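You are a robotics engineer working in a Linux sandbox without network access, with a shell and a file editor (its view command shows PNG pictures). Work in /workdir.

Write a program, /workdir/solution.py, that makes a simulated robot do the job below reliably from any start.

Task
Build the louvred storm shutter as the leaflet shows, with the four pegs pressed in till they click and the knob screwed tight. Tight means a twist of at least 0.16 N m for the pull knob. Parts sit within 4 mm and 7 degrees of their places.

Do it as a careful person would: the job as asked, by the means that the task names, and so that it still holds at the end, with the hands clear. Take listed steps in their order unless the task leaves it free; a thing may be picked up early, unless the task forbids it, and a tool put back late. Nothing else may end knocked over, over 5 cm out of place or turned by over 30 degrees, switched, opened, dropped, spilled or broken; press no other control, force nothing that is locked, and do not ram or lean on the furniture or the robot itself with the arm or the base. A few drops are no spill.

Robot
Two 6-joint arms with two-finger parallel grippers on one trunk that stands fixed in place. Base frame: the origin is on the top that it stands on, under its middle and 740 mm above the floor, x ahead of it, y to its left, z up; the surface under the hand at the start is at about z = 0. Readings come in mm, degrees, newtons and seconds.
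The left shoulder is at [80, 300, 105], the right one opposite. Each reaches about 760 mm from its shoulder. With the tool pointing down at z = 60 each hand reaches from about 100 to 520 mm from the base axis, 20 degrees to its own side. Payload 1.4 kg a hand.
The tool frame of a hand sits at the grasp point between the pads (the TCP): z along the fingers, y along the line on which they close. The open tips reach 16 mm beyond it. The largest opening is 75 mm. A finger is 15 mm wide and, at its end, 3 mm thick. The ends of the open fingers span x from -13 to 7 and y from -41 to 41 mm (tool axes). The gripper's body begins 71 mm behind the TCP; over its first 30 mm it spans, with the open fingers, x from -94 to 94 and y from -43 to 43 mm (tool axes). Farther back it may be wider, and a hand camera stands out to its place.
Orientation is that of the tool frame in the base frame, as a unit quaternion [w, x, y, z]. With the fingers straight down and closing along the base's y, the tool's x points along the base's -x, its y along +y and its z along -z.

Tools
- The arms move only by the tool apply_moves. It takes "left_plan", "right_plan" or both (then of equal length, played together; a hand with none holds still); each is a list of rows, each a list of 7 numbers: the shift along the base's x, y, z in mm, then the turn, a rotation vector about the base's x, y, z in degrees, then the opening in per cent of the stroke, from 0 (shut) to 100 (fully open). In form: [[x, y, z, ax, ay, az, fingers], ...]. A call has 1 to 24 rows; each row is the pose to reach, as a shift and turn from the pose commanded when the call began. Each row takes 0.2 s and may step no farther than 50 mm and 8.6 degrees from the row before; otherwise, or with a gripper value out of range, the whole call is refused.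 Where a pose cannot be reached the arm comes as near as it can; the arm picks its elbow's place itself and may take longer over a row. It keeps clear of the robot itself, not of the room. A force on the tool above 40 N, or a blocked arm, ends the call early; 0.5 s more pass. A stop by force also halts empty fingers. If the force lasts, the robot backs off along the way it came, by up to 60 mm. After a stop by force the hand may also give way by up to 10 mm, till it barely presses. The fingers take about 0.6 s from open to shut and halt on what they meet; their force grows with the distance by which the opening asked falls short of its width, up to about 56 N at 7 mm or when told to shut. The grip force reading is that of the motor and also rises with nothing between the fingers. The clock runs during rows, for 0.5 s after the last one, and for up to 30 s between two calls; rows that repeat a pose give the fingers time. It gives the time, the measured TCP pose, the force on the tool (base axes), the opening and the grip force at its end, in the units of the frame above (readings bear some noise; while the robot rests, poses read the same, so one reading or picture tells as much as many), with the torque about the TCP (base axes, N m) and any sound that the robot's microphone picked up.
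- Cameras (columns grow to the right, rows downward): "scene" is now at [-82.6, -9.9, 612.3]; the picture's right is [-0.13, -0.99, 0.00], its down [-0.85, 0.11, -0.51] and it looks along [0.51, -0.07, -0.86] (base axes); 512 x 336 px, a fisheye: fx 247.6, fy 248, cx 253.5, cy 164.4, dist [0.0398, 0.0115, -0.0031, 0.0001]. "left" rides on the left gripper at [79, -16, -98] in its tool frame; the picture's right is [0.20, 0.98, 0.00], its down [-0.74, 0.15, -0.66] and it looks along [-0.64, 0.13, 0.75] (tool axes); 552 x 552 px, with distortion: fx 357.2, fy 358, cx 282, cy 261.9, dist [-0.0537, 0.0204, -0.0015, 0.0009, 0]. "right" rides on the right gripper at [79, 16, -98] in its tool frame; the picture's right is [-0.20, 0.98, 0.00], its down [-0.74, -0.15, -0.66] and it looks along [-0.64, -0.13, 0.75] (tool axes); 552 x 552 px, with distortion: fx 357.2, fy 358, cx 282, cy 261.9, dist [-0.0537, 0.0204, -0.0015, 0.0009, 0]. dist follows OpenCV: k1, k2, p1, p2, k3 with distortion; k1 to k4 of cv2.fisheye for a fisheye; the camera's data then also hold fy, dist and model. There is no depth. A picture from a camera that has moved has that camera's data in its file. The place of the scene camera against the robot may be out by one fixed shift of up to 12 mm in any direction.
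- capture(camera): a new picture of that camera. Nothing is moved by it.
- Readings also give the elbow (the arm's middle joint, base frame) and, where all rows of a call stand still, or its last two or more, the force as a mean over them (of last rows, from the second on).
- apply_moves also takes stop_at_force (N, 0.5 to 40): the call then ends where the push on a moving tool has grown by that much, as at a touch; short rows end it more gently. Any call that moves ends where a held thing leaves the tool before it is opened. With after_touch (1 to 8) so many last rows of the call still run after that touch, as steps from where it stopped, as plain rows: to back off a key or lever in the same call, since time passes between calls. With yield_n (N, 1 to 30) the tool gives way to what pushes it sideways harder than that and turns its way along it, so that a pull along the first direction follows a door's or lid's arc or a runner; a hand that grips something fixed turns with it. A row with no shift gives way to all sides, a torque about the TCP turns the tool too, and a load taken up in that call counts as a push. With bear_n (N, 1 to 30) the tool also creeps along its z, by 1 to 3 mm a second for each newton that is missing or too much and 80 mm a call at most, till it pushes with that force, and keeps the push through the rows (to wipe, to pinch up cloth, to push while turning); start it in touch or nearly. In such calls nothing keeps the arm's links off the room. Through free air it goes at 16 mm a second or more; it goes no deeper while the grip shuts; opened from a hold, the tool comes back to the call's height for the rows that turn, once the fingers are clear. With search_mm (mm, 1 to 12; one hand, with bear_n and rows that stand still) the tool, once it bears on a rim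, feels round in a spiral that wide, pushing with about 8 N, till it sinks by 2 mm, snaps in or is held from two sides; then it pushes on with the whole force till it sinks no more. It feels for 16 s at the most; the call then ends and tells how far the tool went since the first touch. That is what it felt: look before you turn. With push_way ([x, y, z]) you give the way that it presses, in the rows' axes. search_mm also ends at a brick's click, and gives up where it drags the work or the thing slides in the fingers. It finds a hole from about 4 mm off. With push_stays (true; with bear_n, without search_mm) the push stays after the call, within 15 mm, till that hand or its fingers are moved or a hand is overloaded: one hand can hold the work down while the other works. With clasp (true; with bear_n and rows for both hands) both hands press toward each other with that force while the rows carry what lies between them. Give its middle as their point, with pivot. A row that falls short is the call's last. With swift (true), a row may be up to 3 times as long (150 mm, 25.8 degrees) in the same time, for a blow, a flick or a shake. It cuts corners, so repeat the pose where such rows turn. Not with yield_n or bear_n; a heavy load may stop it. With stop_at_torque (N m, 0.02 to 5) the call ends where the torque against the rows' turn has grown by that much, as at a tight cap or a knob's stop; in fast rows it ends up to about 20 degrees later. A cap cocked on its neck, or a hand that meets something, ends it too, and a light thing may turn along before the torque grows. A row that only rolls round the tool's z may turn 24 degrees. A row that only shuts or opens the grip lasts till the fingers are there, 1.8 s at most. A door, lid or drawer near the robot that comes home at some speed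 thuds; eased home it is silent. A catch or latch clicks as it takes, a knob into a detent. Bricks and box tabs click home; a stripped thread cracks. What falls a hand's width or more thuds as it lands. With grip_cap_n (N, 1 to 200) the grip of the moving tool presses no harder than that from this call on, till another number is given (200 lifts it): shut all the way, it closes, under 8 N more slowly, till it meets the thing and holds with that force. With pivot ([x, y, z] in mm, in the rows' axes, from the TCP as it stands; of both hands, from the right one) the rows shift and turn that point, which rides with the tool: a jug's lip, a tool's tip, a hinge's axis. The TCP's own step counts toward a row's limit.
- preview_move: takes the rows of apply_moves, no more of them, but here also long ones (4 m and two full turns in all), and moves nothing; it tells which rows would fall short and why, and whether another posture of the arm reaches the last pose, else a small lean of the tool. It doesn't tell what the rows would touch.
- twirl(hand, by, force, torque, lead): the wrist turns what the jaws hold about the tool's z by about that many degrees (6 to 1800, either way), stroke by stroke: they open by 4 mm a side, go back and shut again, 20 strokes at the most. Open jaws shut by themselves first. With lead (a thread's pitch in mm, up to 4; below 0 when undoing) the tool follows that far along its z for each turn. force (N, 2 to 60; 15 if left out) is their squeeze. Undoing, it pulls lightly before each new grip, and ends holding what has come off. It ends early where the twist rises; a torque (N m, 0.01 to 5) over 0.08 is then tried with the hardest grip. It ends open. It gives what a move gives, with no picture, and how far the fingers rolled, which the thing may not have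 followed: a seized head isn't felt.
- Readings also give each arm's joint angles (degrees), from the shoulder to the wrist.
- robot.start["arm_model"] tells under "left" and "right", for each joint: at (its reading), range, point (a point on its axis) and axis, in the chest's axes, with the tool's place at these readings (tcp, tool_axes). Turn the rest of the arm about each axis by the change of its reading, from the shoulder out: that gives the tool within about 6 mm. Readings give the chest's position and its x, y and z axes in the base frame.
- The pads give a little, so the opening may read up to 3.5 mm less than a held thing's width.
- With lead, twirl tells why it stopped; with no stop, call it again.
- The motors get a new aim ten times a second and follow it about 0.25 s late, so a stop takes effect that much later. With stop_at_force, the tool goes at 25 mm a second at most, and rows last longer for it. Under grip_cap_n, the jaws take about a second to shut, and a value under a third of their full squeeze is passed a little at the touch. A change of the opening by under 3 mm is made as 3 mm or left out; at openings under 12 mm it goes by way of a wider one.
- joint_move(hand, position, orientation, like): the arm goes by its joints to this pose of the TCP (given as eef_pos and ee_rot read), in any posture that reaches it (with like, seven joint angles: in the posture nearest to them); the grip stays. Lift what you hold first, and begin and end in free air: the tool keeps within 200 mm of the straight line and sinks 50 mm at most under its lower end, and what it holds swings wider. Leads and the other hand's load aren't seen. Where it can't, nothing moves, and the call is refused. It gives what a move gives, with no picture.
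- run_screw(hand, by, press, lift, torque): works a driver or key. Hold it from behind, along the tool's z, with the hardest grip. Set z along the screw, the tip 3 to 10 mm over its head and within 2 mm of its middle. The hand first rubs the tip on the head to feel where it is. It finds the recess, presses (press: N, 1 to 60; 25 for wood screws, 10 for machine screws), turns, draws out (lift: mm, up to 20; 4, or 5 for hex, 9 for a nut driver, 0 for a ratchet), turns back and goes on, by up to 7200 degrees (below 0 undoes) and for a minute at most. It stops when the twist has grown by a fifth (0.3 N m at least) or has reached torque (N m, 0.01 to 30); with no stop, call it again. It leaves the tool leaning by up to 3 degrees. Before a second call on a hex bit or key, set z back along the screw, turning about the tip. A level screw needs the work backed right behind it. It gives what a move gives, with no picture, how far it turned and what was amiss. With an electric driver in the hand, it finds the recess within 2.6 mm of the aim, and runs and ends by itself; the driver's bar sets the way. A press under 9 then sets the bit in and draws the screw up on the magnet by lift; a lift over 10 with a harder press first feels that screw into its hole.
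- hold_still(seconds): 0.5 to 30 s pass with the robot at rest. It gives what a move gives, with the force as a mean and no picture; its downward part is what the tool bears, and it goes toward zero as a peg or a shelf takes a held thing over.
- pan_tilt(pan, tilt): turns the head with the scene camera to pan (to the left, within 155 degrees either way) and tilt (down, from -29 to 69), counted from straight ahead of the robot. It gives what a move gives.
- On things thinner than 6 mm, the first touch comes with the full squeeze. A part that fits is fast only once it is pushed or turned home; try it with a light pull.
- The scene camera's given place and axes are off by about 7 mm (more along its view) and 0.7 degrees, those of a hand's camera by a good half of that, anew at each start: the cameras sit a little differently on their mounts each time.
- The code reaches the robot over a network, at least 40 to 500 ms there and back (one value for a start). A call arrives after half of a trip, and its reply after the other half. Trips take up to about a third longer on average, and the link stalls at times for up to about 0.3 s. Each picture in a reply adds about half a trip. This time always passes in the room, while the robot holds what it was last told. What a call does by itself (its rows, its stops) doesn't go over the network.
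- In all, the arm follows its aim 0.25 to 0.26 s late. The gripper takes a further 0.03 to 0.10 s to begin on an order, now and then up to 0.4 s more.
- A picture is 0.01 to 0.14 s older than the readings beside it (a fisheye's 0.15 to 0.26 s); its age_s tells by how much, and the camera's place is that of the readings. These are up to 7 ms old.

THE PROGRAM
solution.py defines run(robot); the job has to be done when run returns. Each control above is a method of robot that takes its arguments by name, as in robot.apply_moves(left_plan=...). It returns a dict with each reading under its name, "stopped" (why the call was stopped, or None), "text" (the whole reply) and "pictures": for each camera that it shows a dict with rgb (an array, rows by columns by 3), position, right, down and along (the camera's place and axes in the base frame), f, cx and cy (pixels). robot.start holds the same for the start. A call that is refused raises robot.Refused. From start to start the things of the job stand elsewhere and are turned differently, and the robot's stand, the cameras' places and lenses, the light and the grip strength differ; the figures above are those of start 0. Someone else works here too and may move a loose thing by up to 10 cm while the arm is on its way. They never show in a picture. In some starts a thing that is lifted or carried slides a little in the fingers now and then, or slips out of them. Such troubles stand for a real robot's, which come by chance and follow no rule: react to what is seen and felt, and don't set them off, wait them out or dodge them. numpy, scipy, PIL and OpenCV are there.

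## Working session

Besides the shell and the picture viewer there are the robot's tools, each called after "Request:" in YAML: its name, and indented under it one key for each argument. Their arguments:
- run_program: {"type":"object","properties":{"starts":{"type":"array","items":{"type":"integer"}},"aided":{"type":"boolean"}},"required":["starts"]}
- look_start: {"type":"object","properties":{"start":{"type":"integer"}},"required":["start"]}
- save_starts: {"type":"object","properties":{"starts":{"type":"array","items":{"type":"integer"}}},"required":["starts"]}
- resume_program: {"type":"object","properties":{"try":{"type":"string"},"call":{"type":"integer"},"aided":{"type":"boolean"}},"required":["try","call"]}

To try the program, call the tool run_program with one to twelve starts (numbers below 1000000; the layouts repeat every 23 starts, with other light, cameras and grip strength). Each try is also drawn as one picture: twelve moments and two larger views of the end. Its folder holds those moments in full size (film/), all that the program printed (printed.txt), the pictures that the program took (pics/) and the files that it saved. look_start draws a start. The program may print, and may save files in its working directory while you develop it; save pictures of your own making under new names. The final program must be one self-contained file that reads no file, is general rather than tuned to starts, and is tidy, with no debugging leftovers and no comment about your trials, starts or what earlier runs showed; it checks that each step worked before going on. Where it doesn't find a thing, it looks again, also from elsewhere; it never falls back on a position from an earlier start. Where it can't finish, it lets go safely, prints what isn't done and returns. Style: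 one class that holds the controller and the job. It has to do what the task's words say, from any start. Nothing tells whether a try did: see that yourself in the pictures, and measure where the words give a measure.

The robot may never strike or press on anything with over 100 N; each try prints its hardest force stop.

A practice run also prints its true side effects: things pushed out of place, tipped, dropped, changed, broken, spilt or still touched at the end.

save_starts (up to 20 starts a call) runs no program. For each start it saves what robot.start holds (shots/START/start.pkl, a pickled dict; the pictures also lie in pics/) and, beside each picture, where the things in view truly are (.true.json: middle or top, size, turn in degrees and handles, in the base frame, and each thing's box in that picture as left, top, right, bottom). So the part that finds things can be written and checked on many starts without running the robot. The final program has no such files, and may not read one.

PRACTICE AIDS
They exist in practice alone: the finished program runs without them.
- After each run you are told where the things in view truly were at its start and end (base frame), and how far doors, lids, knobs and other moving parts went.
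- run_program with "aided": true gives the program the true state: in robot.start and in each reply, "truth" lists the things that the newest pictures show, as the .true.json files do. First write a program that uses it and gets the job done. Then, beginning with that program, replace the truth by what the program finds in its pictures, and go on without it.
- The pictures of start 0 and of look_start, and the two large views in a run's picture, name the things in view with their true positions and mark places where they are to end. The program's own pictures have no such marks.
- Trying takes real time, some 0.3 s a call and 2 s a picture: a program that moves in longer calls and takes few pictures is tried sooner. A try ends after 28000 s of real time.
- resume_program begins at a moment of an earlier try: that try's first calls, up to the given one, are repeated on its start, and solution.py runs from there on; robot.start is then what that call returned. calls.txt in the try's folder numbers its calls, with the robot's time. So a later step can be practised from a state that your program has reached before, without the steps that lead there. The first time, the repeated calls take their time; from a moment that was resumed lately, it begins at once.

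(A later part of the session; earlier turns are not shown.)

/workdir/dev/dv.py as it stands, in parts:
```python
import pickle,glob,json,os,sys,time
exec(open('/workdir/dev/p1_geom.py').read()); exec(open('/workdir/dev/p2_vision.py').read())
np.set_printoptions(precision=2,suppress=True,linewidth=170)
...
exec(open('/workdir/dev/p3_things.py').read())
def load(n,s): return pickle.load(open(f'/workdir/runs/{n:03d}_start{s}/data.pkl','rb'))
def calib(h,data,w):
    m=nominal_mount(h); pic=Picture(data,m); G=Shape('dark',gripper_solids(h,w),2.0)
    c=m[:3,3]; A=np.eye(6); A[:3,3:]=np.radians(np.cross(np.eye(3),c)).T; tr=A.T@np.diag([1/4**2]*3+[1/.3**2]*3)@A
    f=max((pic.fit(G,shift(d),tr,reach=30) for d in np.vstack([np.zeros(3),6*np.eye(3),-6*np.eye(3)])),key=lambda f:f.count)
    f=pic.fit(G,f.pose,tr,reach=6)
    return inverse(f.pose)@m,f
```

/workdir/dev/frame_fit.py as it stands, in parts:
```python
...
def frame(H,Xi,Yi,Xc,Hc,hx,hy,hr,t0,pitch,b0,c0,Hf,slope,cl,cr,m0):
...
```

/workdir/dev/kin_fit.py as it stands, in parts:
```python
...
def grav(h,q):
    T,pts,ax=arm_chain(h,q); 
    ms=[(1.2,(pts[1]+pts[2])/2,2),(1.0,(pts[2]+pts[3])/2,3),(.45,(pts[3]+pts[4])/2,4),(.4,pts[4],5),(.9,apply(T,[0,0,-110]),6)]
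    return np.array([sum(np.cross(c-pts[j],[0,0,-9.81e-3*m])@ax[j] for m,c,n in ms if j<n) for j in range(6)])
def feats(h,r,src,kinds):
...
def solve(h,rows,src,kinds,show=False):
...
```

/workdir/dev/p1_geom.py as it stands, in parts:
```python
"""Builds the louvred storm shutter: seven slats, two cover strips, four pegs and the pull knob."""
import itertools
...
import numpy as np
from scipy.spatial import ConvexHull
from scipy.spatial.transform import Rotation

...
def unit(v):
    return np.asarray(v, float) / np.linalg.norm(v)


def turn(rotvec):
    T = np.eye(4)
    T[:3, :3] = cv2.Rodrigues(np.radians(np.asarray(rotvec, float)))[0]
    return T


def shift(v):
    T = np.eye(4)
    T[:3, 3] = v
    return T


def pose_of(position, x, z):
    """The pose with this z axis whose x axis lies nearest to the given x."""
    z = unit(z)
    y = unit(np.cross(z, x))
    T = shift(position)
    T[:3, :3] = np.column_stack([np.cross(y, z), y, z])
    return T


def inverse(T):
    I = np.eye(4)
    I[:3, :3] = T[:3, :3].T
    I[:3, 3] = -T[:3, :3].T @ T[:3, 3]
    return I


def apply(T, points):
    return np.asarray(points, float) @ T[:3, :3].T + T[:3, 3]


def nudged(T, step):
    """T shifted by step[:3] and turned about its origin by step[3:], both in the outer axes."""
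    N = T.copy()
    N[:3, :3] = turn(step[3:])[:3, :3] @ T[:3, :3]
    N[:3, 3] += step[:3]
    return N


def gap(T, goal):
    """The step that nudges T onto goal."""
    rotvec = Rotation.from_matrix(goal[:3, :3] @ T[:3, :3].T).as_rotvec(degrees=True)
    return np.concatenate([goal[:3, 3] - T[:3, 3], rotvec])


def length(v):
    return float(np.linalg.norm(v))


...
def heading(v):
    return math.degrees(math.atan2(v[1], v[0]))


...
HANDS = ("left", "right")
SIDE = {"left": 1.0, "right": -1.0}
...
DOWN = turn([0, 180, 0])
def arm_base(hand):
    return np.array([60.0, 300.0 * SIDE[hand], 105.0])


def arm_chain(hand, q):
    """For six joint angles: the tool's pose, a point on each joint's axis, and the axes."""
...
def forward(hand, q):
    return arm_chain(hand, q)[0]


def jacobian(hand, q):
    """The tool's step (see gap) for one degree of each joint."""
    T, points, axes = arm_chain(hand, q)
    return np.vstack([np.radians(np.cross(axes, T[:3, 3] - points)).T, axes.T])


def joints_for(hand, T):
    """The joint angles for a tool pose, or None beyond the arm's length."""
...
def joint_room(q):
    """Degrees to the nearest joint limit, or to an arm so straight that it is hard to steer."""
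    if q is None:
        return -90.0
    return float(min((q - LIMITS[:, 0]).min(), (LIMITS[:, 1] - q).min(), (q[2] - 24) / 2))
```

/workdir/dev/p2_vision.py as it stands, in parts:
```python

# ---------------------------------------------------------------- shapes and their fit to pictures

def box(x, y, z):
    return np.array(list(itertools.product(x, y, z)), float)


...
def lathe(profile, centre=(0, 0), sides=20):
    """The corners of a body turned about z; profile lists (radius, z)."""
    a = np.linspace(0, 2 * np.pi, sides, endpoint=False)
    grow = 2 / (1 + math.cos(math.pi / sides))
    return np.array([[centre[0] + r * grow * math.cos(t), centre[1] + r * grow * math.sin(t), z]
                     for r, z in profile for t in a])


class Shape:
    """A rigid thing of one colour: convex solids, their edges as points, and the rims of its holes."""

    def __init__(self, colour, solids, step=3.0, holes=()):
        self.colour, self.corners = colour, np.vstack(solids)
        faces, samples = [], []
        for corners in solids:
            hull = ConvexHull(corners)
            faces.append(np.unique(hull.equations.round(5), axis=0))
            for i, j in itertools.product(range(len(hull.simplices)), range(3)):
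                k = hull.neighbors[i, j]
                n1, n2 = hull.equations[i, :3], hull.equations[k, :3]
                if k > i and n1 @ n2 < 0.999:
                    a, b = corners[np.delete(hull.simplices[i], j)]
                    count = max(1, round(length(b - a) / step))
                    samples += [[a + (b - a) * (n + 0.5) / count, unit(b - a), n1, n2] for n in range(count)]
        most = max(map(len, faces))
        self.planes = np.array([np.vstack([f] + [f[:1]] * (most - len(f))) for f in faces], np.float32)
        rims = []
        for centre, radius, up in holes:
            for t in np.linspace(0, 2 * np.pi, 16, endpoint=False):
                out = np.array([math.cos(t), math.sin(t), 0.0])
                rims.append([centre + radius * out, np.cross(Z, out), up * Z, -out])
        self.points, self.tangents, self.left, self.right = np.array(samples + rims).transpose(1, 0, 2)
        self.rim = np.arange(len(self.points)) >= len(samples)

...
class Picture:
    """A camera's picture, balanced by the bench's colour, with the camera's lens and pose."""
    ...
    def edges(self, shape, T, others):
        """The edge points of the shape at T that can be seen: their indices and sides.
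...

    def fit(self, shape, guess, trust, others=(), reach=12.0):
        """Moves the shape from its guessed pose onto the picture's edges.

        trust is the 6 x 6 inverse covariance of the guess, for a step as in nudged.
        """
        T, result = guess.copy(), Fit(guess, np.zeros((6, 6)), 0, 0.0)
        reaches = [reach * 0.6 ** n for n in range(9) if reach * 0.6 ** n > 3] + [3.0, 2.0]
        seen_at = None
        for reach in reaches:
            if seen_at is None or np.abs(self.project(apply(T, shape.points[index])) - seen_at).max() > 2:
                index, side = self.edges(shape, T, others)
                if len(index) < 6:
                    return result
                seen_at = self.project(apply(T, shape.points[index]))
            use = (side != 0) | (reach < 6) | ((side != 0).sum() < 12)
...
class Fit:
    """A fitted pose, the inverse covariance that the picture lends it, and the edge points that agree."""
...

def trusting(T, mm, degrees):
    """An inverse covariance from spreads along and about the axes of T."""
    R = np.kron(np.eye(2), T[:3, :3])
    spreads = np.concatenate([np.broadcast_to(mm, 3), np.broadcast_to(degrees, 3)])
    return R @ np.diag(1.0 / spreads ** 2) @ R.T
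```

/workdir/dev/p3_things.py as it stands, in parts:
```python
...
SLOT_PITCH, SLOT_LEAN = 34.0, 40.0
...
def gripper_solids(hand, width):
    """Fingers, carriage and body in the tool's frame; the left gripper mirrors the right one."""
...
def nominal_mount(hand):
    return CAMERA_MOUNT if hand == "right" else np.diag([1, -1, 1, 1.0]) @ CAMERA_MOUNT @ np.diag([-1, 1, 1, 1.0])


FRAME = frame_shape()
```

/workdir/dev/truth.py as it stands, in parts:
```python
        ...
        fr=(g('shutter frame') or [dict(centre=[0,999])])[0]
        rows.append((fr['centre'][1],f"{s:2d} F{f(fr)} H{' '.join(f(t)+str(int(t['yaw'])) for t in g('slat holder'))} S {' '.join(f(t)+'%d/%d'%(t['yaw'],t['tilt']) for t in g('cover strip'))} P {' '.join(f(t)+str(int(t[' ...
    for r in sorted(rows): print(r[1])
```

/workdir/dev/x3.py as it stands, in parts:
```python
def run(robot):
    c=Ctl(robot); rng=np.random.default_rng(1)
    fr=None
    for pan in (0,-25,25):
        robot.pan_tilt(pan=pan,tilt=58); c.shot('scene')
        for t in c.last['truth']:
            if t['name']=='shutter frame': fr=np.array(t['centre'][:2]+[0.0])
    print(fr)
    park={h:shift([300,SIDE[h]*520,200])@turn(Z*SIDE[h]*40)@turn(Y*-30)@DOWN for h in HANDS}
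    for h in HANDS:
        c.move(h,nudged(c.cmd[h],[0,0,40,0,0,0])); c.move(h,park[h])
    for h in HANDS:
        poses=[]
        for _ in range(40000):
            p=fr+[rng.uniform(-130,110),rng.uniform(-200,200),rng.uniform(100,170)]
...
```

```bash
cd /workdir/dev; cp p2_vision.py p2_old.py; python - <<'E'
s=open('p1_geom.py').read()
s=s.replace('''from scipy.spatial import ConvexHull
''','''from scipy.sparse.csgraph import dijkstra
from scipy.spatial import ConvexHull
from scipy.spatial.distance import cdist
''')
s=s.replace('''def pose_of(position, x, z):''','''def cross(a, b):
    return a[..., [1, 2, 0]] * b[..., [2, 0, 1]] - a[..., [2, 0, 1]] * b[..., [1, 2, 0]]


def pose_of(position, x, z):''')
s=s.replace("y = unit(np.cross(z, x))","y = unit(cross(z, np.asarray(x, float)))").replace("np.cross(y, z)","cross(y, z)").replace("np.cross(axes, T[:3, 3] - points)","cross(axes, T[:3, 3] - points)")
s=s.replace('''def length(v):''','''def carried(offset):
    """Turns a step about one point into the same step about the point that lies offset from it."""
    A = np.eye(6)
    A[:3, 3:] = np.radians(cross(np.eye(3), offset)).T
    return A


def spread(T, mm, degrees):
    """The covariance of a step, from its spreads along and about the axes of T."""
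    R = np.kron(np.eye(2), T[:3, :3])
    return R @ np.diag(np.concatenate([np.broadcast_to(mm, 3), np.broadcast_to(degrees, 3)]) ** 2.0) @ R.T


def length(v):''')
open('p1_geom.py','w').write(s)
s=open('p2_vision.py').read()
s=s[:s.index('\n\ndef trusting')]
s=s.replace('''    def fit(self, shape, guess, trust, others=(), reach=12.0):
        """Moves the shape from its guessed pose onto the picture's edges.

        trust is the 6 x 6 inverse covariance of the guess, for a step as in nudged.
        """
        T, result = guess.copy(), Fit(guess, np.zeros((6, 6)), 0, 0.0)
''','''    def fit(self, shape, guess, doubt, others=(), reach=12.0, start=None):
        """Moves the shape onto the picture's edges; doubt is the covariance of the guess (see spread)."""
        T, trust = guess if start is None else start, np.linalg.inv(doubt)
        result = Fit(guess, np.zeros((6, 6)), 0, 0.0)
''')
s=s.replace('''        self.colour, self.corners = colour, np.vstack(solids)
''','''        self.colour, self.corners = colour, np.vstack(solids)
        self.boxes = np.array([[corners.min(0), corners.max(0)] for corners in solids])
''').replace('np.cross','cross')
open('p2_vision.py','w').write(s)
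s=open('dv.py').read()
s=s.replace("def load(n,s)","def trusting(T,mm,d): return spread(T,mm,d)\ndef load(n,s)").replace("tr=A.T@np.diag([1/4**2]*3+[1/.3**2]*3)@A","tr=np.linalg.inv(A.T@np.diag([1/4**2]*3+[1/.3**2]*3)@A)")
open('dv.py','w').write(s)
E
cat > p4_arm.py <<'E'


# ---------------------------------------------------------------- what is known of an arm and of the room

FINGER_BALLS = np.array([[5.3, 13.6, 1.4], [1.2, 13.6, 1.4], [-3.4, 13.6, 1.4], [4.6, 7, 2.1], [-2, 7, 2.1], [-9, 7, 1.8],
                         [4, 0, 2.7], [-6, 0, 2.5], [-15, 0, 2], [3.3, -9, 3.5], [-10, -9, 3.1], [-22.5, -9, 2.4],
                         [1.2, -20, 5.5], [-14, -20, 4.5], [-32, -20, 2.5], [-1.5, -32, 8], [-22, -32, 6],
                         [-43, -32, 2.5], [-4.5, -46, 11], [-28, -46, 9], [-56, -46, 3], [-6, -58, 13], [-35, -58, 11],
                         [-68, -61, 3.5]])
BODY_BALLS = np.array([[x, y, -87, 17] for x in (-16, -47, -78) for y in (-28, 0, 28)]
                      + [[-88, y, -77, 6] for y in (-36, 0, 36)]
                      + [[-44, 0, z, 38] for z in (-118, -145, -172)]
                      + [[15, 0, -115, 20], [48, 0, -115, 20], [79, 16, -98, 20], [90, 16, -110, 20]], float)
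TOOL_BALLS = 2 * len(FINGER_BALLS) + len(BODY_BALLS)
LINK_BALLS = [(4, 3, 0.5, 36), (4, 3, 1, 38), (3, 2, 0.2, 34), (3, 2, 0.4, 34), (3, 2, 0.6, 36), (3, 2, 0.8, 42),
              (3, 2, 1, 50), (2, 1, 0.25, 42), (2, 1, 0.5, 40), (2, 1, 0.75, 40), (2, 1, 1, 48)]


def gravity_torques(hand, q):
    """The torque (N m) that the arm's weight puts on each joint."""
    T, points, axes = arm_chain(hand, q)
    centres = np.vstack([(points[1:4] + points[2:5]) / 2, points[4], apply(T, [0, 0, -110])])
    weights = np.triu(np.ones((6, 5)), -1) * [1.2, 1.0, 0.45, 0.4, 0.9] * -9.81e-3
    moments = weights @ centres - weights.sum(1)[:, None] * points
    return (cross(moments, Z) * axes).sum(1)


class Thing:
    """Something on the bench: its shape and where it is taken to be."""

    def __init__(self, shape, pose):
        self.shape, self.pose = shape, pose


class Arm:
    """An arm's readings, command and load, with running estimates of its friction and of its errors.

    The errors are the state of a Kalman filter, six numbers each: joint offsets, a share of them that
    changes with posture, the joints' give under gravity, the step of the base and the step of the tool.
    """
    SPREADS = np.array([[1.5] * 6, [0.12] * 6, [0.01, 0.08, 0.08, 0.25, 0.3, 0.1], [10, 10, 5, 1, 1, 1],
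                        [1, 1, 1, 0.3, 0.3, 0.3]])
    FRICTION = np.array([0.46, 0.45, 1.0, 1.45, 1.25, 1.0])
    SAG = np.array([0, -0.17, -0.17, 0, 0, 0])
    BACKLASH = np.array([0.18, 0.06, 0.04, 0.06, 0.08, 0.06])

    def __init__(self, hand):
        self.hand, self.mount = hand, nominal_mount(hand)
        self.errors, self.doubt = np.zeros((5, 6)), np.diag(self.SPREADS.ravel() ** 2)
        self.errors[2, 3:5] = 0.55
        self.base = self.tool = np.eye(4)
        self.q = self.aim = self.load = self.hold = None
        self.way, self.extra_lag = np.zeros(6), np.zeros((2, 6))
        self.width = self.opening = 75.0

    def read(self, q, width):
        moved = np.abs(q - (q if self.q is None else self.q)).sum()
        if moved > 0.3:
            keep = np.ones((5, 6))
            keep[1] = 0.8 * math.exp(-moved / 60)
            self.errors *= keep
            self.doubt *= np.outer(keep, keep)
            self.doubt += np.diag(((1 - keep ** 2) * self.SPREADS ** 2).ravel())
        self.q, self.width = q, width
        self.carry()

    def carry(self):
        if self.load:
            self.load.pose = self.pose() @ self.hold

    def bend(self, q):
        offset, drift, give = self.errors[:3]
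        return offset + drift + give * gravity_torques(self.hand, q + offset) - self.BACKLASH * self.way

    def pose(self):
        return self.base @ forward(self.hand, self.q + self.bend(self.q)) @ self.tool

    def joints(self, T, rough=False):
        """The readings at which the tool truly has this pose, or None."""
        q = joints_for(self.hand, inverse(self.base) @ T @ inverse(self.tool))
        if q is None:
            return None
        return q - (self.errors[0] if rough else self.bend(q - self.errors[0]))

    def slopes(self, point):
        """The step, about this point, that the tool makes for one unit of each error."""
        T = self.pose()
        J = jacobian(self.hand, self.q + self.errors[0])
        return carried(point - T[:3, 3]) @ np.hstack([
            J, J, J * gravity_torques(self.hand, self.q), carried(T[:3, 3] - arm_base(self.hand)),
            np.kron(np.eye(2), T[:3, :3])])

    def correct(self, change):
        self.errors += change.reshape(5, 6)
        self.base = nudged(shift(arm_base(self.hand)), self.errors[3]) @ shift(-arm_base(self.hand))
        self.tool = nudged(np.eye(4), self.errors[4])
        self.carry()

    def lag(self, q, way):
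        """By how much each joint's command has to lead it when it turns that way."""
        friction = self.FRICTION + [0, 0.115 * abs(gravity_torques(self.hand, q)[1]), 0, 0, 0, 0]
        return self.SAG + way * (friction + np.where(way > 0, *self.extra_lag))

    def learn_lag(self, goal, moving):
        short = np.clip((goal - self.q) * self.way, -0.4, 0.4) * moving
        self.extra_lag += 0.55 * short * np.array([self.way > 0, self.way < 0])
        self.extra_lag = np.clip(self.extra_lag, -0.6 * self.FRICTION, 0.9 * self.FRICTION)

    def balls(self, q, width, load=None):
        """Balls (x, y, z, radius) that fill the gripper, the arm and, last, the load (shape, pose in hand)."""
        T, points, _ = arm_chain(self.hand, q + self.errors[0] + self.errors[1])
        x, z, r = FINGER_BALLS.T
        tool = np.vstack([np.column_stack([x, s * (width / 2 + r), z, r]) for s in (1, -1)]
                         + [BODY_BALLS * [1, -SIDE[self.hand], 1, 1]])
        tool[:, :3] = apply(T @ self.tool, tool[:, :3])
        balls = [tool, [[*(points[a] + (points[b] - points[a]) * f), r] for a, b, f, r in LINK_BALLS]]
        if load:
            outline = apply(T @ self.tool @ load[1], load[0].points[::1 + len(load[0].points) // 30])
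            balls.append(np.column_stack([outline, np.zeros(len(outline))]))
        balls = np.vstack(balls)
        balls[:, :3] = apply(self.base, balls[:, :3])
        return balls

    def cargo(self):
        return self.load and (self.load.shape, self.hold)


class Room:
    """The obstacles that one arm has to mind: boxes round things, the bench, and balls of the other arm."""

    def __init__(self, arm, things, balls=None):
        boxes = [(inverse(thing.pose), low, high) for thing in things for low, high in thing.shape.boxes]
        self.axes = np.vstack([T[:3, :3] for T, _, _ in boxes]).T
        self.middles = np.concatenate([(low + high) / 2 - T[:3, 3] for T, low, high in boxes])
        self.halves = np.concatenate([(high - low) / 2 for _, low, high in boxes])
        self.arm, self.other = arm, balls

    def distances(self, points):
        """From each point to the nearest box; below zero within one."""
        beyond = (np.abs(points @ self.axes - self.middles) - self.halves).reshape(len(points), -1, 3)
        return (np.sqrt((np.maximum(beyond, 0) ** 2).sum(2)) + np.minimum(beyond.max(2), 0)).min(1)

    def clearance(self, q, width, load=None):
        balls = self.arm.balls(q, width, load)
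        arm_end = TOOL_BALLS + len(LINK_BALLS)
        own, moving = balls[arm_end - 3:arm_end], np.delete(balls, range(TOOL_BALLS, arm_end), 0)
        free = np.delete(balls, [arm_end - 2, arm_end - 1], 0)
        gaps = [np.minimum(self.distances(free[:, :3]), free[:, 2]) - free[:, 3],
                cdist(moving[:, :3], own[:, :3]) - moving[:, 3:] - own[:, 3]]
        if self.other is not None:
            gaps.append(cdist(balls[:, :3], self.other[:, :3]) - balls[:, 3:] - self.other[:, 3])
        return float(min(g.min() for g in gaps))
E
python - <<'E'
from dv import *
exec(open('p4_arm.py').read())
from kin_fit import grav
q=np.array([10,20,100,40,60,30.]); print(grav('right',q),gravity_torques('right',q))
a=Arm('right'); a.read(q,75); r=Room(a,[Thing(FRAME,shift([313,0,0]))]*2)
import timeit
for f in (lambda:r.clearance(q,30),lambda:a.joints(a.tool,True),lambda:a.pose(),lambda:a.balls(q,30),lambda:forward('right',q),lambda:Shape('dark',gripper_solids('right',30),2.0)): print(timeit.timeit(f,number=50)/50*1e3)
E
```

```text
[ 0.    8.49  5.52  0.18  0.39 -0.22] [ 0.    8.49  5.52  0.18  0.39 -0.22]
0.6065201399997022
0.04399261999424198
0.2342097400014609
0.19156168000336038
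0.08071367999946233
19.89303901999847
```

```bash
cd /workdir/dev; cat >> p3_things.py <<'E'
SLAT = Shape("white", [box([-98.5, 98.5], [-3, 3], [-20.5, 20.5])])
STRIP = Shape("yellow", [box([-147, 147], [-10, 10], [-6, 6])], 3.0,
              [(np.array([x, 0, 6.0 * up]), 4.4, up) for x in (-136.2, 136.2) for up in (1, -1)])
PEG = Shape("brown", [lathe([(8, -8), (8, 8)]), lathe([(4, -33), (4, -8)])], 1.5)
KNOB = Shape("yellow", [lathe([(14, -14), (14, 14)])], 2.0)
HOLDER = Shape("pale", [box([-70, 70], [-111, 111], [0, 22])])
REST = Shape("pale", [box([-98, 98], [-50, 50], [0, 14])])
BLOCK = Shape("pale", [box([-95, 95], [-25, 25], [0, 22])])
LEAFLET = Shape("white", [box([-97, 97], [-210, 210], [0, 265])], 10.0)
TRUNK = Shape("dark", [box([-110, 25], [-45, 45], [0, 700])]
              + [box([10, 110], [y - 50, y + 50], [0, 70]) for y in (-300, 300)], 100.0)

TIP_CORNERS = np.array([[6.7, 0, 15], [-4.2, 0, 15], [-17, 0, 1]])
PAD = np.array([0, 0, 9.0])


def pinch(spot, down, along, pitch, depth):
    """The tool pose that reaches depth beyond spot, its camera towards along, and raised by pitch."""
    c, s = math.cos(math.radians(pitch)), math.sin(math.radians(pitch))
    T = pose_of(spot, along * c - down * s, down * c + along * s) @ shift(-PAD)
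    return shift(down * (depth - ((apply(T, TIP_CORNERS) - spot) @ down).max())) @ T


def slat_grasps():
    """Grasps (cost, tool pose in the slat's frame, width) of its faces, from either long edge."""
    return [(abs(pitch + 10) / 40, pinch(43.5 * X * end + 20.5 * Z * edge, -Z * edge, X * end, pitch, 16), 6.0)
            for edge in (1, -1) for end in (1, -1) for pitch in range(-50, 31, 10)]
E
cat > p5_motion.py <<'E'


# ---------------------------------------------------------------- the controller and the job

class Setback(Exception):
    """A step did not work out; the job takes stock and has another go."""


class Seat:
    """Where a part belongs: its equivalent poses there, and the shift by which it would be lifted out."""

    def __init__(self, name, shape, poses, away):
        self.name, self.shape, self.poses, self.away = name, shape, poses, away
        self.part = None


class ShutterBuilder:
    """Finds the parts, moves the arms and builds the shutter."""

    def __init__(self, robot):
        self.robot, self.random = robot, np.random.default_rng(0)
        self.arms = [Arm(hand) for hand in HANDS]
        self.things = [Thing(TRUNK, np.eye(4))]
        self.frame, self.balances, self.grippers = None, {}, {}
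        self.take_readings(robot.start)

    # ------------------------------------------------------------ moving

    def take_readings(self, reply):
        for arm in self.arms:
            arm.read(np.delete(reply[arm.hand + "_joint angles"], 2), reply[arm.hand + "_width"])
        return reply

    def other(self, arm):
        return self.arms[arm is self.arms[0]]

    def reset_aim(self, arm):
        """Makes the arm's command known exactly, by sending it to where it is."""
        arm.aim = forward(arm.hand, arm.q + arm.lag(arm.q, np.zeros(6)))
        x, y, z, w = Rotation.from_matrix(arm.aim[:3, :3]).as_quat().tolist()
        try:
            self.take_readings(self.robot.joint_move(hand=arm.hand, position=arm.aim[:3, 3].tolist(),
                                                     orientation=[w, x, y, z], like=np.insert(arm.q, 2, 0).tolist()))
        except self.robot.Refused:
            pass

    def play(self, arm, aims, **options):
        """Commands these joint angles, one set a row, and gives the last reply."""
        poses = [forward(arm.hand, q) for q in aims]
        while poses:
            steps = [gap(arm.aim, T) for T in poses[:24]]
            steps = list(itertools.takewhile(lambda step: length(step[3:]) < 110, steps))
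            rows = [[*step.tolist(), arm.opening / 0.75] for step in steps]
            reply = self.take_readings(self.robot.apply_moves(**{arm.hand + "_plan": rows}, **options))
            arm.aim, poses = poses[len(rows) - 1], poses[len(rows):]
            if reply["stopped"]:
                arm.aim = forward(arm.hand, arm.q)
                raise Setback(f"the {arm.hand} arm was stopped: {reply['stopped']}")
        return reply

    def sweep(self, arm, aims, pace=1.0, **options):
        """Eases the command along these joint angles; at pace 1 the rows are as long as they may be."""
        aims = [joints_for(arm.hand, arm.aim), *aims]
        fine = np.vstack([aims[0]] + [np.linspace(a, b, int(np.abs(b - a).max() / 2) + 2)[1:]
                                      for a, b in zip(aims, aims[1:])])
        poses = [forward(arm.hand, q) for q in fine]
        sizes = [max(length(step[:3]) / 44, length(step[3:]) / 7) for step in map(gap, poses, poses[1:])]
        progress = np.cumsum([0, *np.maximum(sizes, np.abs(np.diff(fine, axis=0)).max(1) / 9) + 1e-6])
        t = np.linspace(0, 1, math.ceil(1.5 * progress[-1] / pace) + 1)[1:]
        at = progress[-1] * np.append(t * t * (3 - 2 * t), 1)
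        return self.play(arm, np.column_stack([np.interp(at, progress, column) for column in fine.T]), **options)

    def follow(self, arm, path, pace=1.0, free=True):
        """Takes the joints through the path, each one commanded ahead by its friction."""
        aims, last = [], arm.q
        lead = joints_for(arm.hand, arm.aim) - arm.q
        for q in path:
            moving = np.abs(q - last) > 0.07
            arm.way = np.where(moving, np.sign(q - last), arm.way)
            lead, last = np.where(moving, arm.lag(q, arm.way), lead), np.where(moving, q, last)
            aims.append(last + lead)
        reply = self.sweep(arm, aims, pace)
        if free:
            arm.learn_lag(path[-1], moving)
        return reply

    def glide(self, arm, goal, pace=0.3, free=True):
        """Takes the tool along a straight line."""
        start = arm.pose()
        step = gap(start, goal)
        count = math.ceil(max(length(step[:3]) / 4, length(step[3:]) / 1.5, 1))
        path = [arm.joints(nudged(start, step * (n + 1) / count)) for n in range(count)]
        if min(map(joint_room, path)) < min(1.0, joint_room(arm.q) - 1):
            raise Setback(f"the {arm.hand} arm cannot reach")
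        return self.follow(arm, path, pace, free)

    def settle(self, arm, goal, tolerance=0.8):
        """Brings the tool to within so many millimetres of the goal; a degree counts as three of them."""
        for _ in range(6):
            step = gap(arm.pose(), goal)
            if max(length(step[:3]), 3 * length(step[3:])) < tolerance:
                return True
            self.glide(arm, goal, 0.5)
        return False

    def grip(self, arm, opening, **options):
        """Sets the fingers' opening (mm), with the joints' commands slack so that the arm stays put."""
        arm.opening = opening
        self.play(arm, [arm.q + arm.lag(arm.q, np.zeros(6))] * 4, **options)

    # ------------------------------------------------------------ finding ways

    def room(self, arm, without=(), alone=False):
        loads = [each.load for each in self.arms]
        other = self.other(arm)
        balls = None if alone else other.balls(other.q, other.width, other.cargo())
        return Room(arm, [thing for thing in self.things if thing not in loads and thing not in without], balls)

    def route(self, arm, goal, room):
        """Joint angles that lead to the goal well clear of everything, or None."""
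        width, load, ends = arm.opening if not arm.load else arm.width, arm.cargo(), (arm.q, goal)
        tight = [(forward(arm.hand, q)[:3, 3], room.clearance(q, width, load)) for q in ends]
        weights = np.array([1.0, 1.0, 0.8, 0.45, 0.4, 0.3])

        def clear(a, b):
            for q in np.linspace(a, b, int(np.abs((b - a) * weights).sum() / 2.5) + 2)[1:]:
                place = forward(arm.hand, q)[:3, 3]
                eased = [(length(place - end), end[2], clearance) for end, clearance in tight]
                if place[2] < min(110, *(z + 0.3 * far - 6 for far, z, _ in eased)):
                    return False
                if room.clearance(q, width, load) < min(30, *(gap + 0.15 * far - 4 for far, _, gap in eased)):
                    return False
            return True

        nodes = [*ends] + [q - np.array(lift) for q in ends
                           for lift in ([0, 7, 0, 0, 0, 0], [0, 18, 0, -8, 0, 0], [0, 35, -8, -20, 0, 0])]
        nodes += [np.array([q[0], -40, 115, 65, 90, roll]) for q in ends for roll in (arm.q[5], goal[5])]
        for _ in range(30):
            nodes.append(arm.q + (goal - arm.q) * self.random.uniform(size=6)
                         + self.random.normal([0, -20, 0, 0, 0, 0], [15, 15, 20, 20, 20, 20]))
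        nodes = np.array(nodes[:2] + [q for q in nodes[2:] if joint_room(q) > 4])
        costs, known = cdist(nodes * weights, nodes * weights) + 3, set()
        for _ in range(250):
            before = dijkstra(costs, indices=0, return_predecessors=True)[1]
            if before[1] < 0:
                break
            path = [1]
            while path[0]:
                path.insert(0, before[path[0]])
            for a, b in zip(path, path[1:]):
                if (a, b) not in known and not clear(nodes[a], nodes[b]):
                    costs[a, b] = costs[b, a] = 0
                    break
                known.add((a, b))
            else:
                return nodes[path[1:]]
        return None

    def travel(self, arm, goal, together=False):
        """Takes the arm to these joint angles; the other arm makes way unless the two work together."""
        if joint_room(goal) < 1:
            raise Setback(f"the {arm.hand} arm cannot reach")
        if not together:
            self.make_way(arm, goal)
        path = self.route(arm, goal, self.room(arm))
        if path is None:
            self.park(self.other(arm), [arm.q, goal]) if not together else None
            path = self.route(arm, goal, self.room(arm))
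        if path is None:
            raise Setback(f"the {arm.hand} arm finds no free way")
        self.follow(arm, path)

    def apart(self, arm, postures, other_q):
        """The least distance between the arm in these postures and the other arm in that one."""
        other = self.other(arm)
        mine = np.vstack([arm.balls(q, arm.width, arm.cargo()) for q in postures])
        theirs = other.balls(other_q, other.width, other.cargo())
        return (cdist(mine[:, :3], theirs[:, :3]) - mine[:, 3:] - theirs[:, 3]).min()

    def make_way(self, arm, goal):
        if self.apart(arm, [goal], self.other(arm).q) < 80:
            self.park(self.other(arm), [arm.q, goal])

    def park(self, arm, postures=()):
        """Folds the arm up, out of the way of the other one in these postures."""
        for azimuth in (0, -35, -70, 35):
            goal = np.array([azimuth, -40, 115, 65, 90, 0.0])
            if not len(postures) or self.apart(self.other(arm), postures, goal) > 80:
                path = self.route(arm, goal, self.room(arm))
                if path is not None:
                    self.follow(arm, path)
                    return

    def effort(self, arm, room, T, aways, width):
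        """How awkward it is to work at the tool pose T and to leave by these shifts; inf where it cannot be done."""
        postures = []
        for away in (np.zeros(3), *aways):
            postures.append(arm.joints(shift(away) @ T, rough=True))
            if joint_room(postures[-1]) < 5:
                return math.inf
        clearance = min(room.clearance(q, width) for q in postures)
        return 15 / min(map(joint_room, postures)) + 2 / (1 + clearance) if clearance > 0 else math.inf
E
cat > p6_seeing.py <<'E'

    # ------------------------------------------------------------ seeing with the hands' cameras

    def gripper(self, arm):
        key = arm.hand, round(arm.width)
        if key not in self.grippers:
            self.grippers[key] = Shape("dark", gripper_solids(*key), 2.0)
        return self.grippers[key]

    def photograph(self, arm):
        data = self.robot.capture(camera=arm.hand)["pictures"][arm.hand]
        picture = Picture(data, arm.pose() @ arm.mount, self.balances.get(arm.hand))
        self.balances[arm.hand] = picture.balance
        return picture

    def find_mount(self, arm, picture):
        """Places the camera on its gripper by the fingers' outline, the camera's place being the better known."""
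        mount = picture.pose = nominal_mount(arm.hand)
        lever = carried(-mount[:3, 3])
        doubt = lever @ spread(mount, 4, 0.3) @ lever.T
        starts = np.vstack([np.zeros(3), 6 * np.eye(3), -6 * np.eye(3)])
        fits = [picture.fit(self.gripper(arm), np.eye(4), doubt, reach=30, start=shift(s)) for s in starts]
        best = max(fits, key=lambda fit: fit.count)
        best = picture.fit(self.gripper(arm), np.eye(4), doubt, reach=6, start=best.pose)
        arm.mount = inverse(best.pose) @ mount
        picture.pose = arm.pose() @ arm.mount
        return best.count > 80

    def screens(self, picture, thing):
        """The shapes and poses of whatever may hide a part of the thing."""
        eye, near = picture.pose[:3, 3], []
        sight = unit(thing.pose[:3, 3] - eye)
        for each in self.things[1:]:
            to = each.pose[:3, 3] - eye
            if each is not thing and length(cross(to, sight)) < each.shape.radius + thing.shape.radius:
                near.append((each.shape, each.pose))
        return near + [(self.gripper(arm), arm.pose()) for arm in self.arms]

    def measure(self, arm, picture, thing, doubt, share=0.55):
        """Fits the thing in a hand's picture, and divides the correction between it and the arm's errors.

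        doubt is the covariance of the thing's own pose. Gives the fit, or None if the thing is not there.
        """
        slopes = arm.slopes(thing.pose[:3, 3]) * (thing is not arm.load)
        total = slopes @ arm.doubt @ slopes.T + doubt
        others = self.screens(picture, thing)
        sizes, ways = np.linalg.eigh(total * np.outer(*[[1, 1, 1] + [thing.shape.radius / 80] * 3] * 2))
        pixels = math.sqrt(sizes[-1]) * picture.K[0, 0] / length(thing.pose[:3, 3] - picture.pose[:3, 3])
        reach = min(max(2.5 * pixels, 7.0), 30.0)
        fit = picture.fit(thing.shape, thing.pose, total, others, reach)
        for _ in range(min(int(pixels / 1.5), 16)):
            if fit.share > 0.8 and fit.count > thing.shape.enough:
                break
            start = nudged(thing.pose, self.random.multivariate_normal(np.zeros(6), total))
            fit = max(fit, picture.fit(thing.shape, thing.pose, total, others, reach, start), key=Fit.worth)
        if fit.share < share or fit.count < thing.shape.enough:
            return None
        seen = inverse(picture.pose) @ fit.pose
        for _ in range(2):
            pull = np.linalg.solve(total, gap(thing.pose, picture.pose @ seen))
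            if thing is not self.frame:
                thing.pose = nudged(thing.pose, doubt @ pull)
            for each in self.arms:
                if each.load is thing:
                    each.hold = inverse(each.pose()) @ thing.pose
            arm.correct(-arm.doubt @ slopes.T @ pull)
            picture.pose = arm.pose() @ arm.mount
        gain = fit.evidence @ np.linalg.inv(np.eye(6) + total @ fit.evidence)
        arm.doubt -= arm.doubt @ slopes.T @ gain @ slopes @ arm.doubt
        arm.doubt = (arm.doubt + arm.doubt.T) / 2
        return fit

    def see_frame(self, arm, picture):
        return self.measure(arm, picture, self.frame, spread(self.frame.pose, 0.15, 0.04))

    def see_load(self, arm, picture):
        """Measures how the load sits in the fingers, between whose pads it can slide and turn."""
        T = arm.pose()
        lever = carried(arm.load.pose[:3, 3] - apply(T, PAD))
        for loose in (1, 4):
            doubt = lever @ spread(T, [2 * loose, 0.3, 2 * loose], [0.6, 2 * loose, 0.4]) @ lever.T
            if self.measure(arm, picture, arm.load, doubt):
                return
        raise Setback(f"the {arm.hand} hand has lost its part")

    def viewpoint(self, arm, point, distance, avoid=()):
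        """Joint angles from which the hand's camera sees the point past the fingers, or None."""
        room, options = self.room(arm, alone=True), []
        bearing = heading(point - arm_base(arm.hand))
        for tilt, swing, roll, far in itertools.product((10, 25, 40, 55, 70), range(-90, 91, 30), (-60, 0, 60),
                                                        (1.0, 1.3, 1.7)):
            T = shift(point) @ turn(Z * (bearing + swing)) @ turn(Y * -tilt) @ DOWN @ turn(Z * roll)
            T = T @ shift([0, 0, -distance * far]) @ turn(Y * 20) @ shift(-arm.mount[:3, 3])
            q = arm.joints(T, rough=True)
            if joint_room(q) > 8:
                sameness = sum(3 * math.exp(-length(q - used) / 50) for used in avoid)
                options.append((4 * far + tilt / 30 + length(q - arm.q) / 150 + sameness, len(options), q))
        return next((q for _, _, q in sorted(options) if room.clearance(q, arm.width, arm.cargo()) > 40), None)

    def calibrate(self, arm):
        """Learns the camera's mount and the arm's errors from several views of the frame."""
        used, good, mounted = [], 0, False
        for distance in (300, 230, 260, 200, 330, 280, 240):
            goal = self.viewpoint(arm, self.frame.pose[:3, 3] + 25 * Z, distance, used)
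            if goal is None:
                continue
            used.append(goal)
            self.travel(arm, goal)
            picture = self.photograph(arm)
            mounted = mounted or self.find_mount(arm, picture)
            good += mounted and self.see_frame(arm, picture) is not None
            if good == 3:
                return
        raise Setback(f"the {arm.hand} camera does not make out the frame")
E
python - <<'E'
s=open('p2_vision.py').read()
s=s.replace('''    def __init__(self, colour, solids, step=3.0, holes=()):
        self.colour, self.corners = colour, np.vstack(solids)
''','''    def __init__(self, colour, solids, step=3.0, holes=(), enough=25):
        self.colour, self.corners, self.enough = colour, np.vstack(solids), enough
        self.radius = np.linalg.norm(self.corners, axis=1).max()
''')
s=s.rstrip()+'''

    def worth(self):
        return self.count * self.share
'''
open('p2_vision.py','w').write(s)
E
cat > p7_job.py <<'E'

    # ------------------------------------------------------------ taking parts

    def placing(self, arm, hold, seat, width, room):
        """The easiest pose at the seat for a part that the arm holds so: (effort, pose)."""
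        efforts = [self.effort(arm, room, shift(seat.away * 0.1) @ T @ inverse(hold), [seat.away * 0.9], width + 4)
                   for T in seat.poses]
        return min(efforts), seat.poses[int(np.argmin(efforts))]

    def choose_grasp(self, part, seat, arms):
        """The best arm and grasp for the part as it lies, those that also reach the seat first."""
        options = []
        for arm in arms:
            room, later = self.room(arm, [part], alone=True), self.room(arm, [part], alone=True)
            for cost, grasp, width in slat_grasps():
                T = part.pose @ grasp
                cost += self.effort(arm, room, T, [-60 * T[:3, 2], 60 * Z], width + 18)
                if cost < math.inf:
                    cost += min(self.placing(arm, inverse(grasp), seat, width, later)[0], 5)
                    options.append((cost, len(options), arm, grasp, width))
        if not options:
            raise Setback("no hand can take the part")
        return min(options)[2:]

    def close_on(self, arm, part, width):
        """Shuts the fingers on the part, which comes to lie flat between the pads."""
        self.grip(arm, 0)
        if not width - 4.5 < arm.width < width + 2:
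            self.grip(arm, width + 18)
            raise Setback(f"the {arm.hand} hand closed to {arm.width:.1f} mm on a part of {width:.0f} mm")
        hold = inverse(arm.pose()) @ part.pose
        normal = max(np.vstack([hold[:3, :3].T, -hold[:3, :3].T]), key=lambda axis: axis[1])
        hold = shift(PAD) @ turn(np.degrees(cross(normal, Y))) @ shift(-PAD) @ hold
        hold[1, 3] = 0
        arm.load, arm.hold = part, hold
        arm.carry()

    def let_go(self, arm, opening):
        arm.load = None
        self.grip(arm, opening)

    def pick(self, part, seat):
        arm, grasp, width = self.choose_grasp(part, seat, self.arms)
        arm.opening = width + 18
        for standoff, loose in ((70, 1), (30, 0.25)):
            goal = part.pose @ grasp @ shift(-standoff * Z)
            if loose == 1:
                self.travel(arm, arm.joints(goal))
            else:
                self.glide(arm, goal, 0.6)
            level = pose_of(np.zeros(3), part.pose[:3, 0], Z)
            if not self.measure(arm, self.photograph(arm), part, spread(level, [4 * loose, 4 * loose, 0.7], [1, 0.5, 3 * loose])):
                raise Setback("the part is not where it was")
        self.glide(arm, part.pose @ grasp)
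        self.settle(arm, part.pose @ grasp, 1.2)
        self.close_on(arm, part, width)
        self.glide(arm, shift(60 * Z) @ arm.pose(), free=False)
        return arm

    def meeting(self, giver, taker, seat):
        """Where the giver's tool is to offer its part, and the taker's grasp."""
        part, room = giver.load, self.room(taker, alone=True)
        grasps = [(cost + self.placing(taker, inverse(grasp), seat, width, room)[0], grasp, width)
                  for cost, grasp, width in slat_grasps()]
        grasps = [each for each in grasps if each[0] < math.inf]
        random, options = np.random.default_rng(1), []
        for _ in range(300):
            place = random.uniform([220, -110, 150], [400, 110, 230])
            swing, tilt, roll = random.uniform([20, 20, -120], [140, 100, 120])
            offer = shift(place) @ turn(Z * -SIDE[giver.hand] * swing) @ turn(Y * -tilt) @ DOWN @ turn(Z * roll)
            postures = [giver.joints(offer @ shift(-back * Z), rough=True) for back in (0, 50)]
            if min(map(joint_room, postures)) < 10:
                continue
            for cost, grasp, width in grasps:
                postures[2:] = [taker.joints(offer @ giver.hold @ grasp @ shift(-back * Z), rough=True) for back in (0, 60)]
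                slack = min(map(joint_room, postures))
                if slack > 10:
                    options.append((cost + 30 / slack, len(options), offer, grasp, width, postures[0], postures[2]))
        things = [thing for thing in self.things if thing is not part]
        for _, _, offer, grasp, width, given, taken in sorted(options):
            if (Room(giver, things).clearance(given, giver.width, giver.cargo()) > 35
                    and Room(taker, things).clearance(taken, width + 24) > 35
                    and Room(taker, things, giver.balls(given, giver.width + 20)).clearance(taken, width + 24) > 18):
                return offer, grasp, width
        raise Setback("the hands find no place to meet")

    def hand_over(self, giver, seat):
        taker, part = self.other(giver), giver.load
        offer, grasp, width = self.meeting(giver, taker, seat)
        self.travel(giver, giver.joints(offer))
        self.grip(giver, 0)
        self.see_load(giver, self.photograph(giver))
        taker.opening = width + 24
        self.travel(taker, taker.joints(part.pose @ grasp @ shift(-60 * Z)), together=True)
        for loose in (1, 0.3):
            if not self.measure(taker, self.photograph(taker), part, spread(part.pose, 4 * loose, 1.5 * loose)):
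                raise Setback("the offered part is not seen")
            self.glide(taker, part.pose @ grasp @ shift(-25 * Z * (loose == 1)), 0.5)
        self.settle(taker, part.pose @ grasp, 1.2)
        self.close_on(taker, part, width)
        self.let_go(giver, width + 20)
        self.glide(giver, giver.pose() @ shift(-50 * Z), 0.6)
        return taker

    # ------------------------------------------------------------ the slats

    def line_up(self, arm, goal, tolerance):
        """Brings the load to the goal by eye."""
        for _ in range(5):
            picture = self.photograph(arm)
            self.see_load(arm, picture)
            seen = self.see_frame(arm, picture)
            miss = np.linalg.norm(apply(arm.load.pose, arm.load.shape.corners) - apply(goal, arm.load.shape.corners), axis=1).max()
            print('  miss', round(miss, 1), gap(arm.load.pose, goal))
            self.settle(arm, goal @ inverse(arm.hold))
            if seen and miss < tolerance:
                return
        raise Setback("the part does not line up")

    def insert_slat(self, arm, seat):
        slat, up = arm.load, unit(seat.away)
        goal = self.placing(arm, arm.hold, seat, 6, self.room(arm, alone=True))[1]
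        self.travel(arm, arm.joints(shift(up * 85) @ goal @ inverse(arm.hold)))
        self.line_up(arm, shift(up * 64) @ goal, 4)
        for depth in (34, 5):
            self.glide(arm, shift(up * depth) @ goal @ inverse(arm.hold), 0.25, free=False)
            print('  at', depth, gap(slat.pose, shift(up * depth) @ goal))
        self.let_go(arm, 16)
        slat.pose = goal
        self.glide(arm, shift(up * 50) @ arm.pose(), 0.5)
        picture = self.photograph(arm)
        self.see_frame(arm, picture)
        self.measure(arm, picture, slat, spread(goal, [1.5, 0.7, 4], [1, 1, 0.3]))
        print('  seated', gap(goal, slat.pose))
        seat.part = slat

    def fit_slat(self, seat):
        slat = min((t for t in self.things if t.shape is SLAT and not any(s.part is t for s in self.seats)), key=lambda t: t.pose[1, 3])
        arm = self.pick(slat, seat)
        if self.placing(arm, arm.hold, seat, 6, self.room(arm, alone=True))[0] == math.inf:
            arm = self.hand_over(arm, seat)
        self.insert_slat(arm, seat)

    def build(self):
        for arm in self.arms:
            self.reset_aim(arm)
        self.survey()
        F = self.frame.pose
        flips = [turn(axis * 180) for axis in (0 * X, X, Y, Z)]
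        lean = turn(X * SLOT_LEAN)
        self.seats = [Seat(f"slat {n + 1}", SLAT, [F @ shift([0, 102 - SLOT_PITCH * n, 23.9]) @ lean @ flip for flip in flips],
                           85 * (F @ lean)[:3, 2]) for n in range(7)]
        for arm in self.arms:
            self.calibrate(arm)
        for seat in self.seats:
            print(seat.name)
            self.fit_slat(seat)
E
cat > dbg.py <<'E'


# ======== development only
import pickle, time, traceback, os
np.set_printoptions(precision=2, suppress=True, linewidth=170)
class Dev(ShutterBuilder):
    n = 0; t = 0; truth = {}; store = []
    def take_readings(s, reply):
        s.t = reply['t']; s.last = reply
        return super().take_readings(reply)
    def photograph(s, arm):
        s.flush()
        data = s.robot.capture(camera=arm.hand)
        s.seen = data.get('truth', [])
        data = data['pictures'][arm.hand]
        p = Picture(data, arm.pose() @ arm.mount, s.balances.get(arm.hand)); s.balances[arm.hand] = p.balance
        s.n += 1; p.fits = []; p.tag = f'{s.n} {arm.hand[0]} t{s.t:.0f}'; s.pic = p
        s.store.append(dict(n=s.n, hand=arm.hand, data=data, pose=p.pose, balance=p.balance, width=arm.width, tool=arm.pose(), q=arm.q, meas=[]))
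        return p
    def flush(s):
        p = getattr(s, 'pic', None)
        if p is None: return
        im = np.clip(p.rgb[..., ::-1] * 1.2, 0, 255).astype(np.uint8).copy()
        for f in p.fits:
            if hasattr(f, 'marks'):
                for x, g in zip(f.marks[0], f.marks[2]):
                    cv2.circle(im, tuple(np.round(np.clip(x, -999, 999) * 8).astype(int).tolist()), 8, (0, 255, 0) if g else (0, 0, 255), -1, cv2.LINE_AA, 3)
        if not p.fisheye: im = im[::-1, ::-1].copy()
        cv2.putText(im, p.tag, (5, 24), 0, .9, (0, 255, 255), 2)
        cv2.imwrite(f'd{s.n:03d}.jpg', im); s.pic = None
    def measure(s, arm, picture, thing, doubt, **kw):
        g = thing.pose.copy(); c0 = picture.pose.copy(); t0 = time.process_time(); real = picture.fit; fits = []
        def spy(*a, **k): fits.append(real(*a, **k)); return fits[-1]
        picture.fit = spy; f = super().measure(arm, picture, thing, doubt, **kw); del picture.fit
        b = f or max(fits, key=Fit.worth); picture.fits.append(b); name = NAMES.get(thing.shape, '?')
        s.store[-1]['meas'].append(dict(name=name, guess=g, doubt=doubt, cam=c0, fit=b.pose, ok=f is not None, count=b.count, share=b.share))
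        print(f'   #{s.n} {arm.hand[0]} {name}{"*" if thing is arm.load else ""} {"ok" if f else "NO"} n{b.count} {b.share:.2f} x{len(fits)} d', gap(g, b.pose).round(1), f'{time.process_time() - t0:.1f}s')
        return f
    def settle(s, arm, goal, *a, **k):
        t = s.t; e = gap(arm.pose(), goal); ok = super().settle(arm, goal, *a, **k)
        if VERBOSE: print(f'   settle {arm.hand[0]} {ok} {s.t - t:.0f}s', e.round(1), '->', gap(arm.pose(), goal).round(1))
        return ok
    def route(s, arm, goal, room):
        t0 = time.process_time(); p = super().route(arm, goal, room)
        if VERBOSE or p is None: print(f'   route {arm.hand[0]} t{s.t:.0f}', goal.round(), None if p is None else len(p), f'{time.process_time() - t0:.1f}s')
        return p
    def true_survey(s):
        seen = {}
        for arm in s.arms: s.follow(arm, [np.array([0, -40, 115, 65, 90, 0.])])
        for az in (0, 60):
            if az:
                for arm in s.arms: s.follow(arm, [np.array([az * (1 if arm.hand == 'right' else -1), -40, 115, 65, 90, 0.])])
            for pan in (45, 0, -45):
                s.robot.pan_tilt(pan=pan, tilt=55)
                for t in s.robot.capture(camera='scene')['truth']: seen[t['name'], tuple(np.round(np.array(t['centre']) / 3))] = t
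        for t in seen.values():
            c, yaw, name = np.array(t['centre'], float), t['yaw'], t['name']
            T = shift(c) @ turn(Z * (yaw + 90)); flat = shift(-c[2] * Z) @ T
            if name == 'shutter frame': s.frame = Thing(FRAME, flat); s.things.append(s.frame)
            elif name == 'louvre slat': s.things.append(Thing(SLAT, T))
            elif name == 'slat holder': s.things.append(Thing(HOLDER, flat))
            elif name == 'bead rest': s.things.append(Thing(REST, flat))
            elif name == 'peg block': s.things.append(Thing(BLOCK, flat))
            elif name == 'leaflet': s.things.append(Thing(LEAFLET, flat))
            elif name == 'cover strip': s.things.append(Thing(STRIP, shift(c) @ turn(Z * yaw)))
            elif name == 'pull knob': s.things.append(Thing(KNOB, T))
            print('  ', name, c, yaw, t['tilt'])
    survey = true_survey
NAMES = {FRAME: 'frame', SLAT: 'slat', STRIP: 'strip', PEG: 'peg', KNOB: 'knob', HOLDER: 'holder', REST: 'rest', BLOCK: 'block', LEAFLET: 'leaflet'}
VERBOSE = True
def run(robot):
    d = Dev(robot)
    try: d.build()
    except Exception: print(traceback.format_exc()[-900:])
    d.flush(); print('END t', d.t)
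    pickle.dump(d.store, open('store.pkl', 'wb'))
E
cat > mk.sh <<'E'
cd /workdir/dev; cat p1_geom.py p2_vision.py p3_things.py p4_arm.py p5_motion.py p6_seeing.py p7_job.py dbg.py $@ > ../solution.py; python -c "
import sys; sys.path.insert(0,'/workdir'); import solution"
E
sh mk.sh
```

```text
(no output)
```

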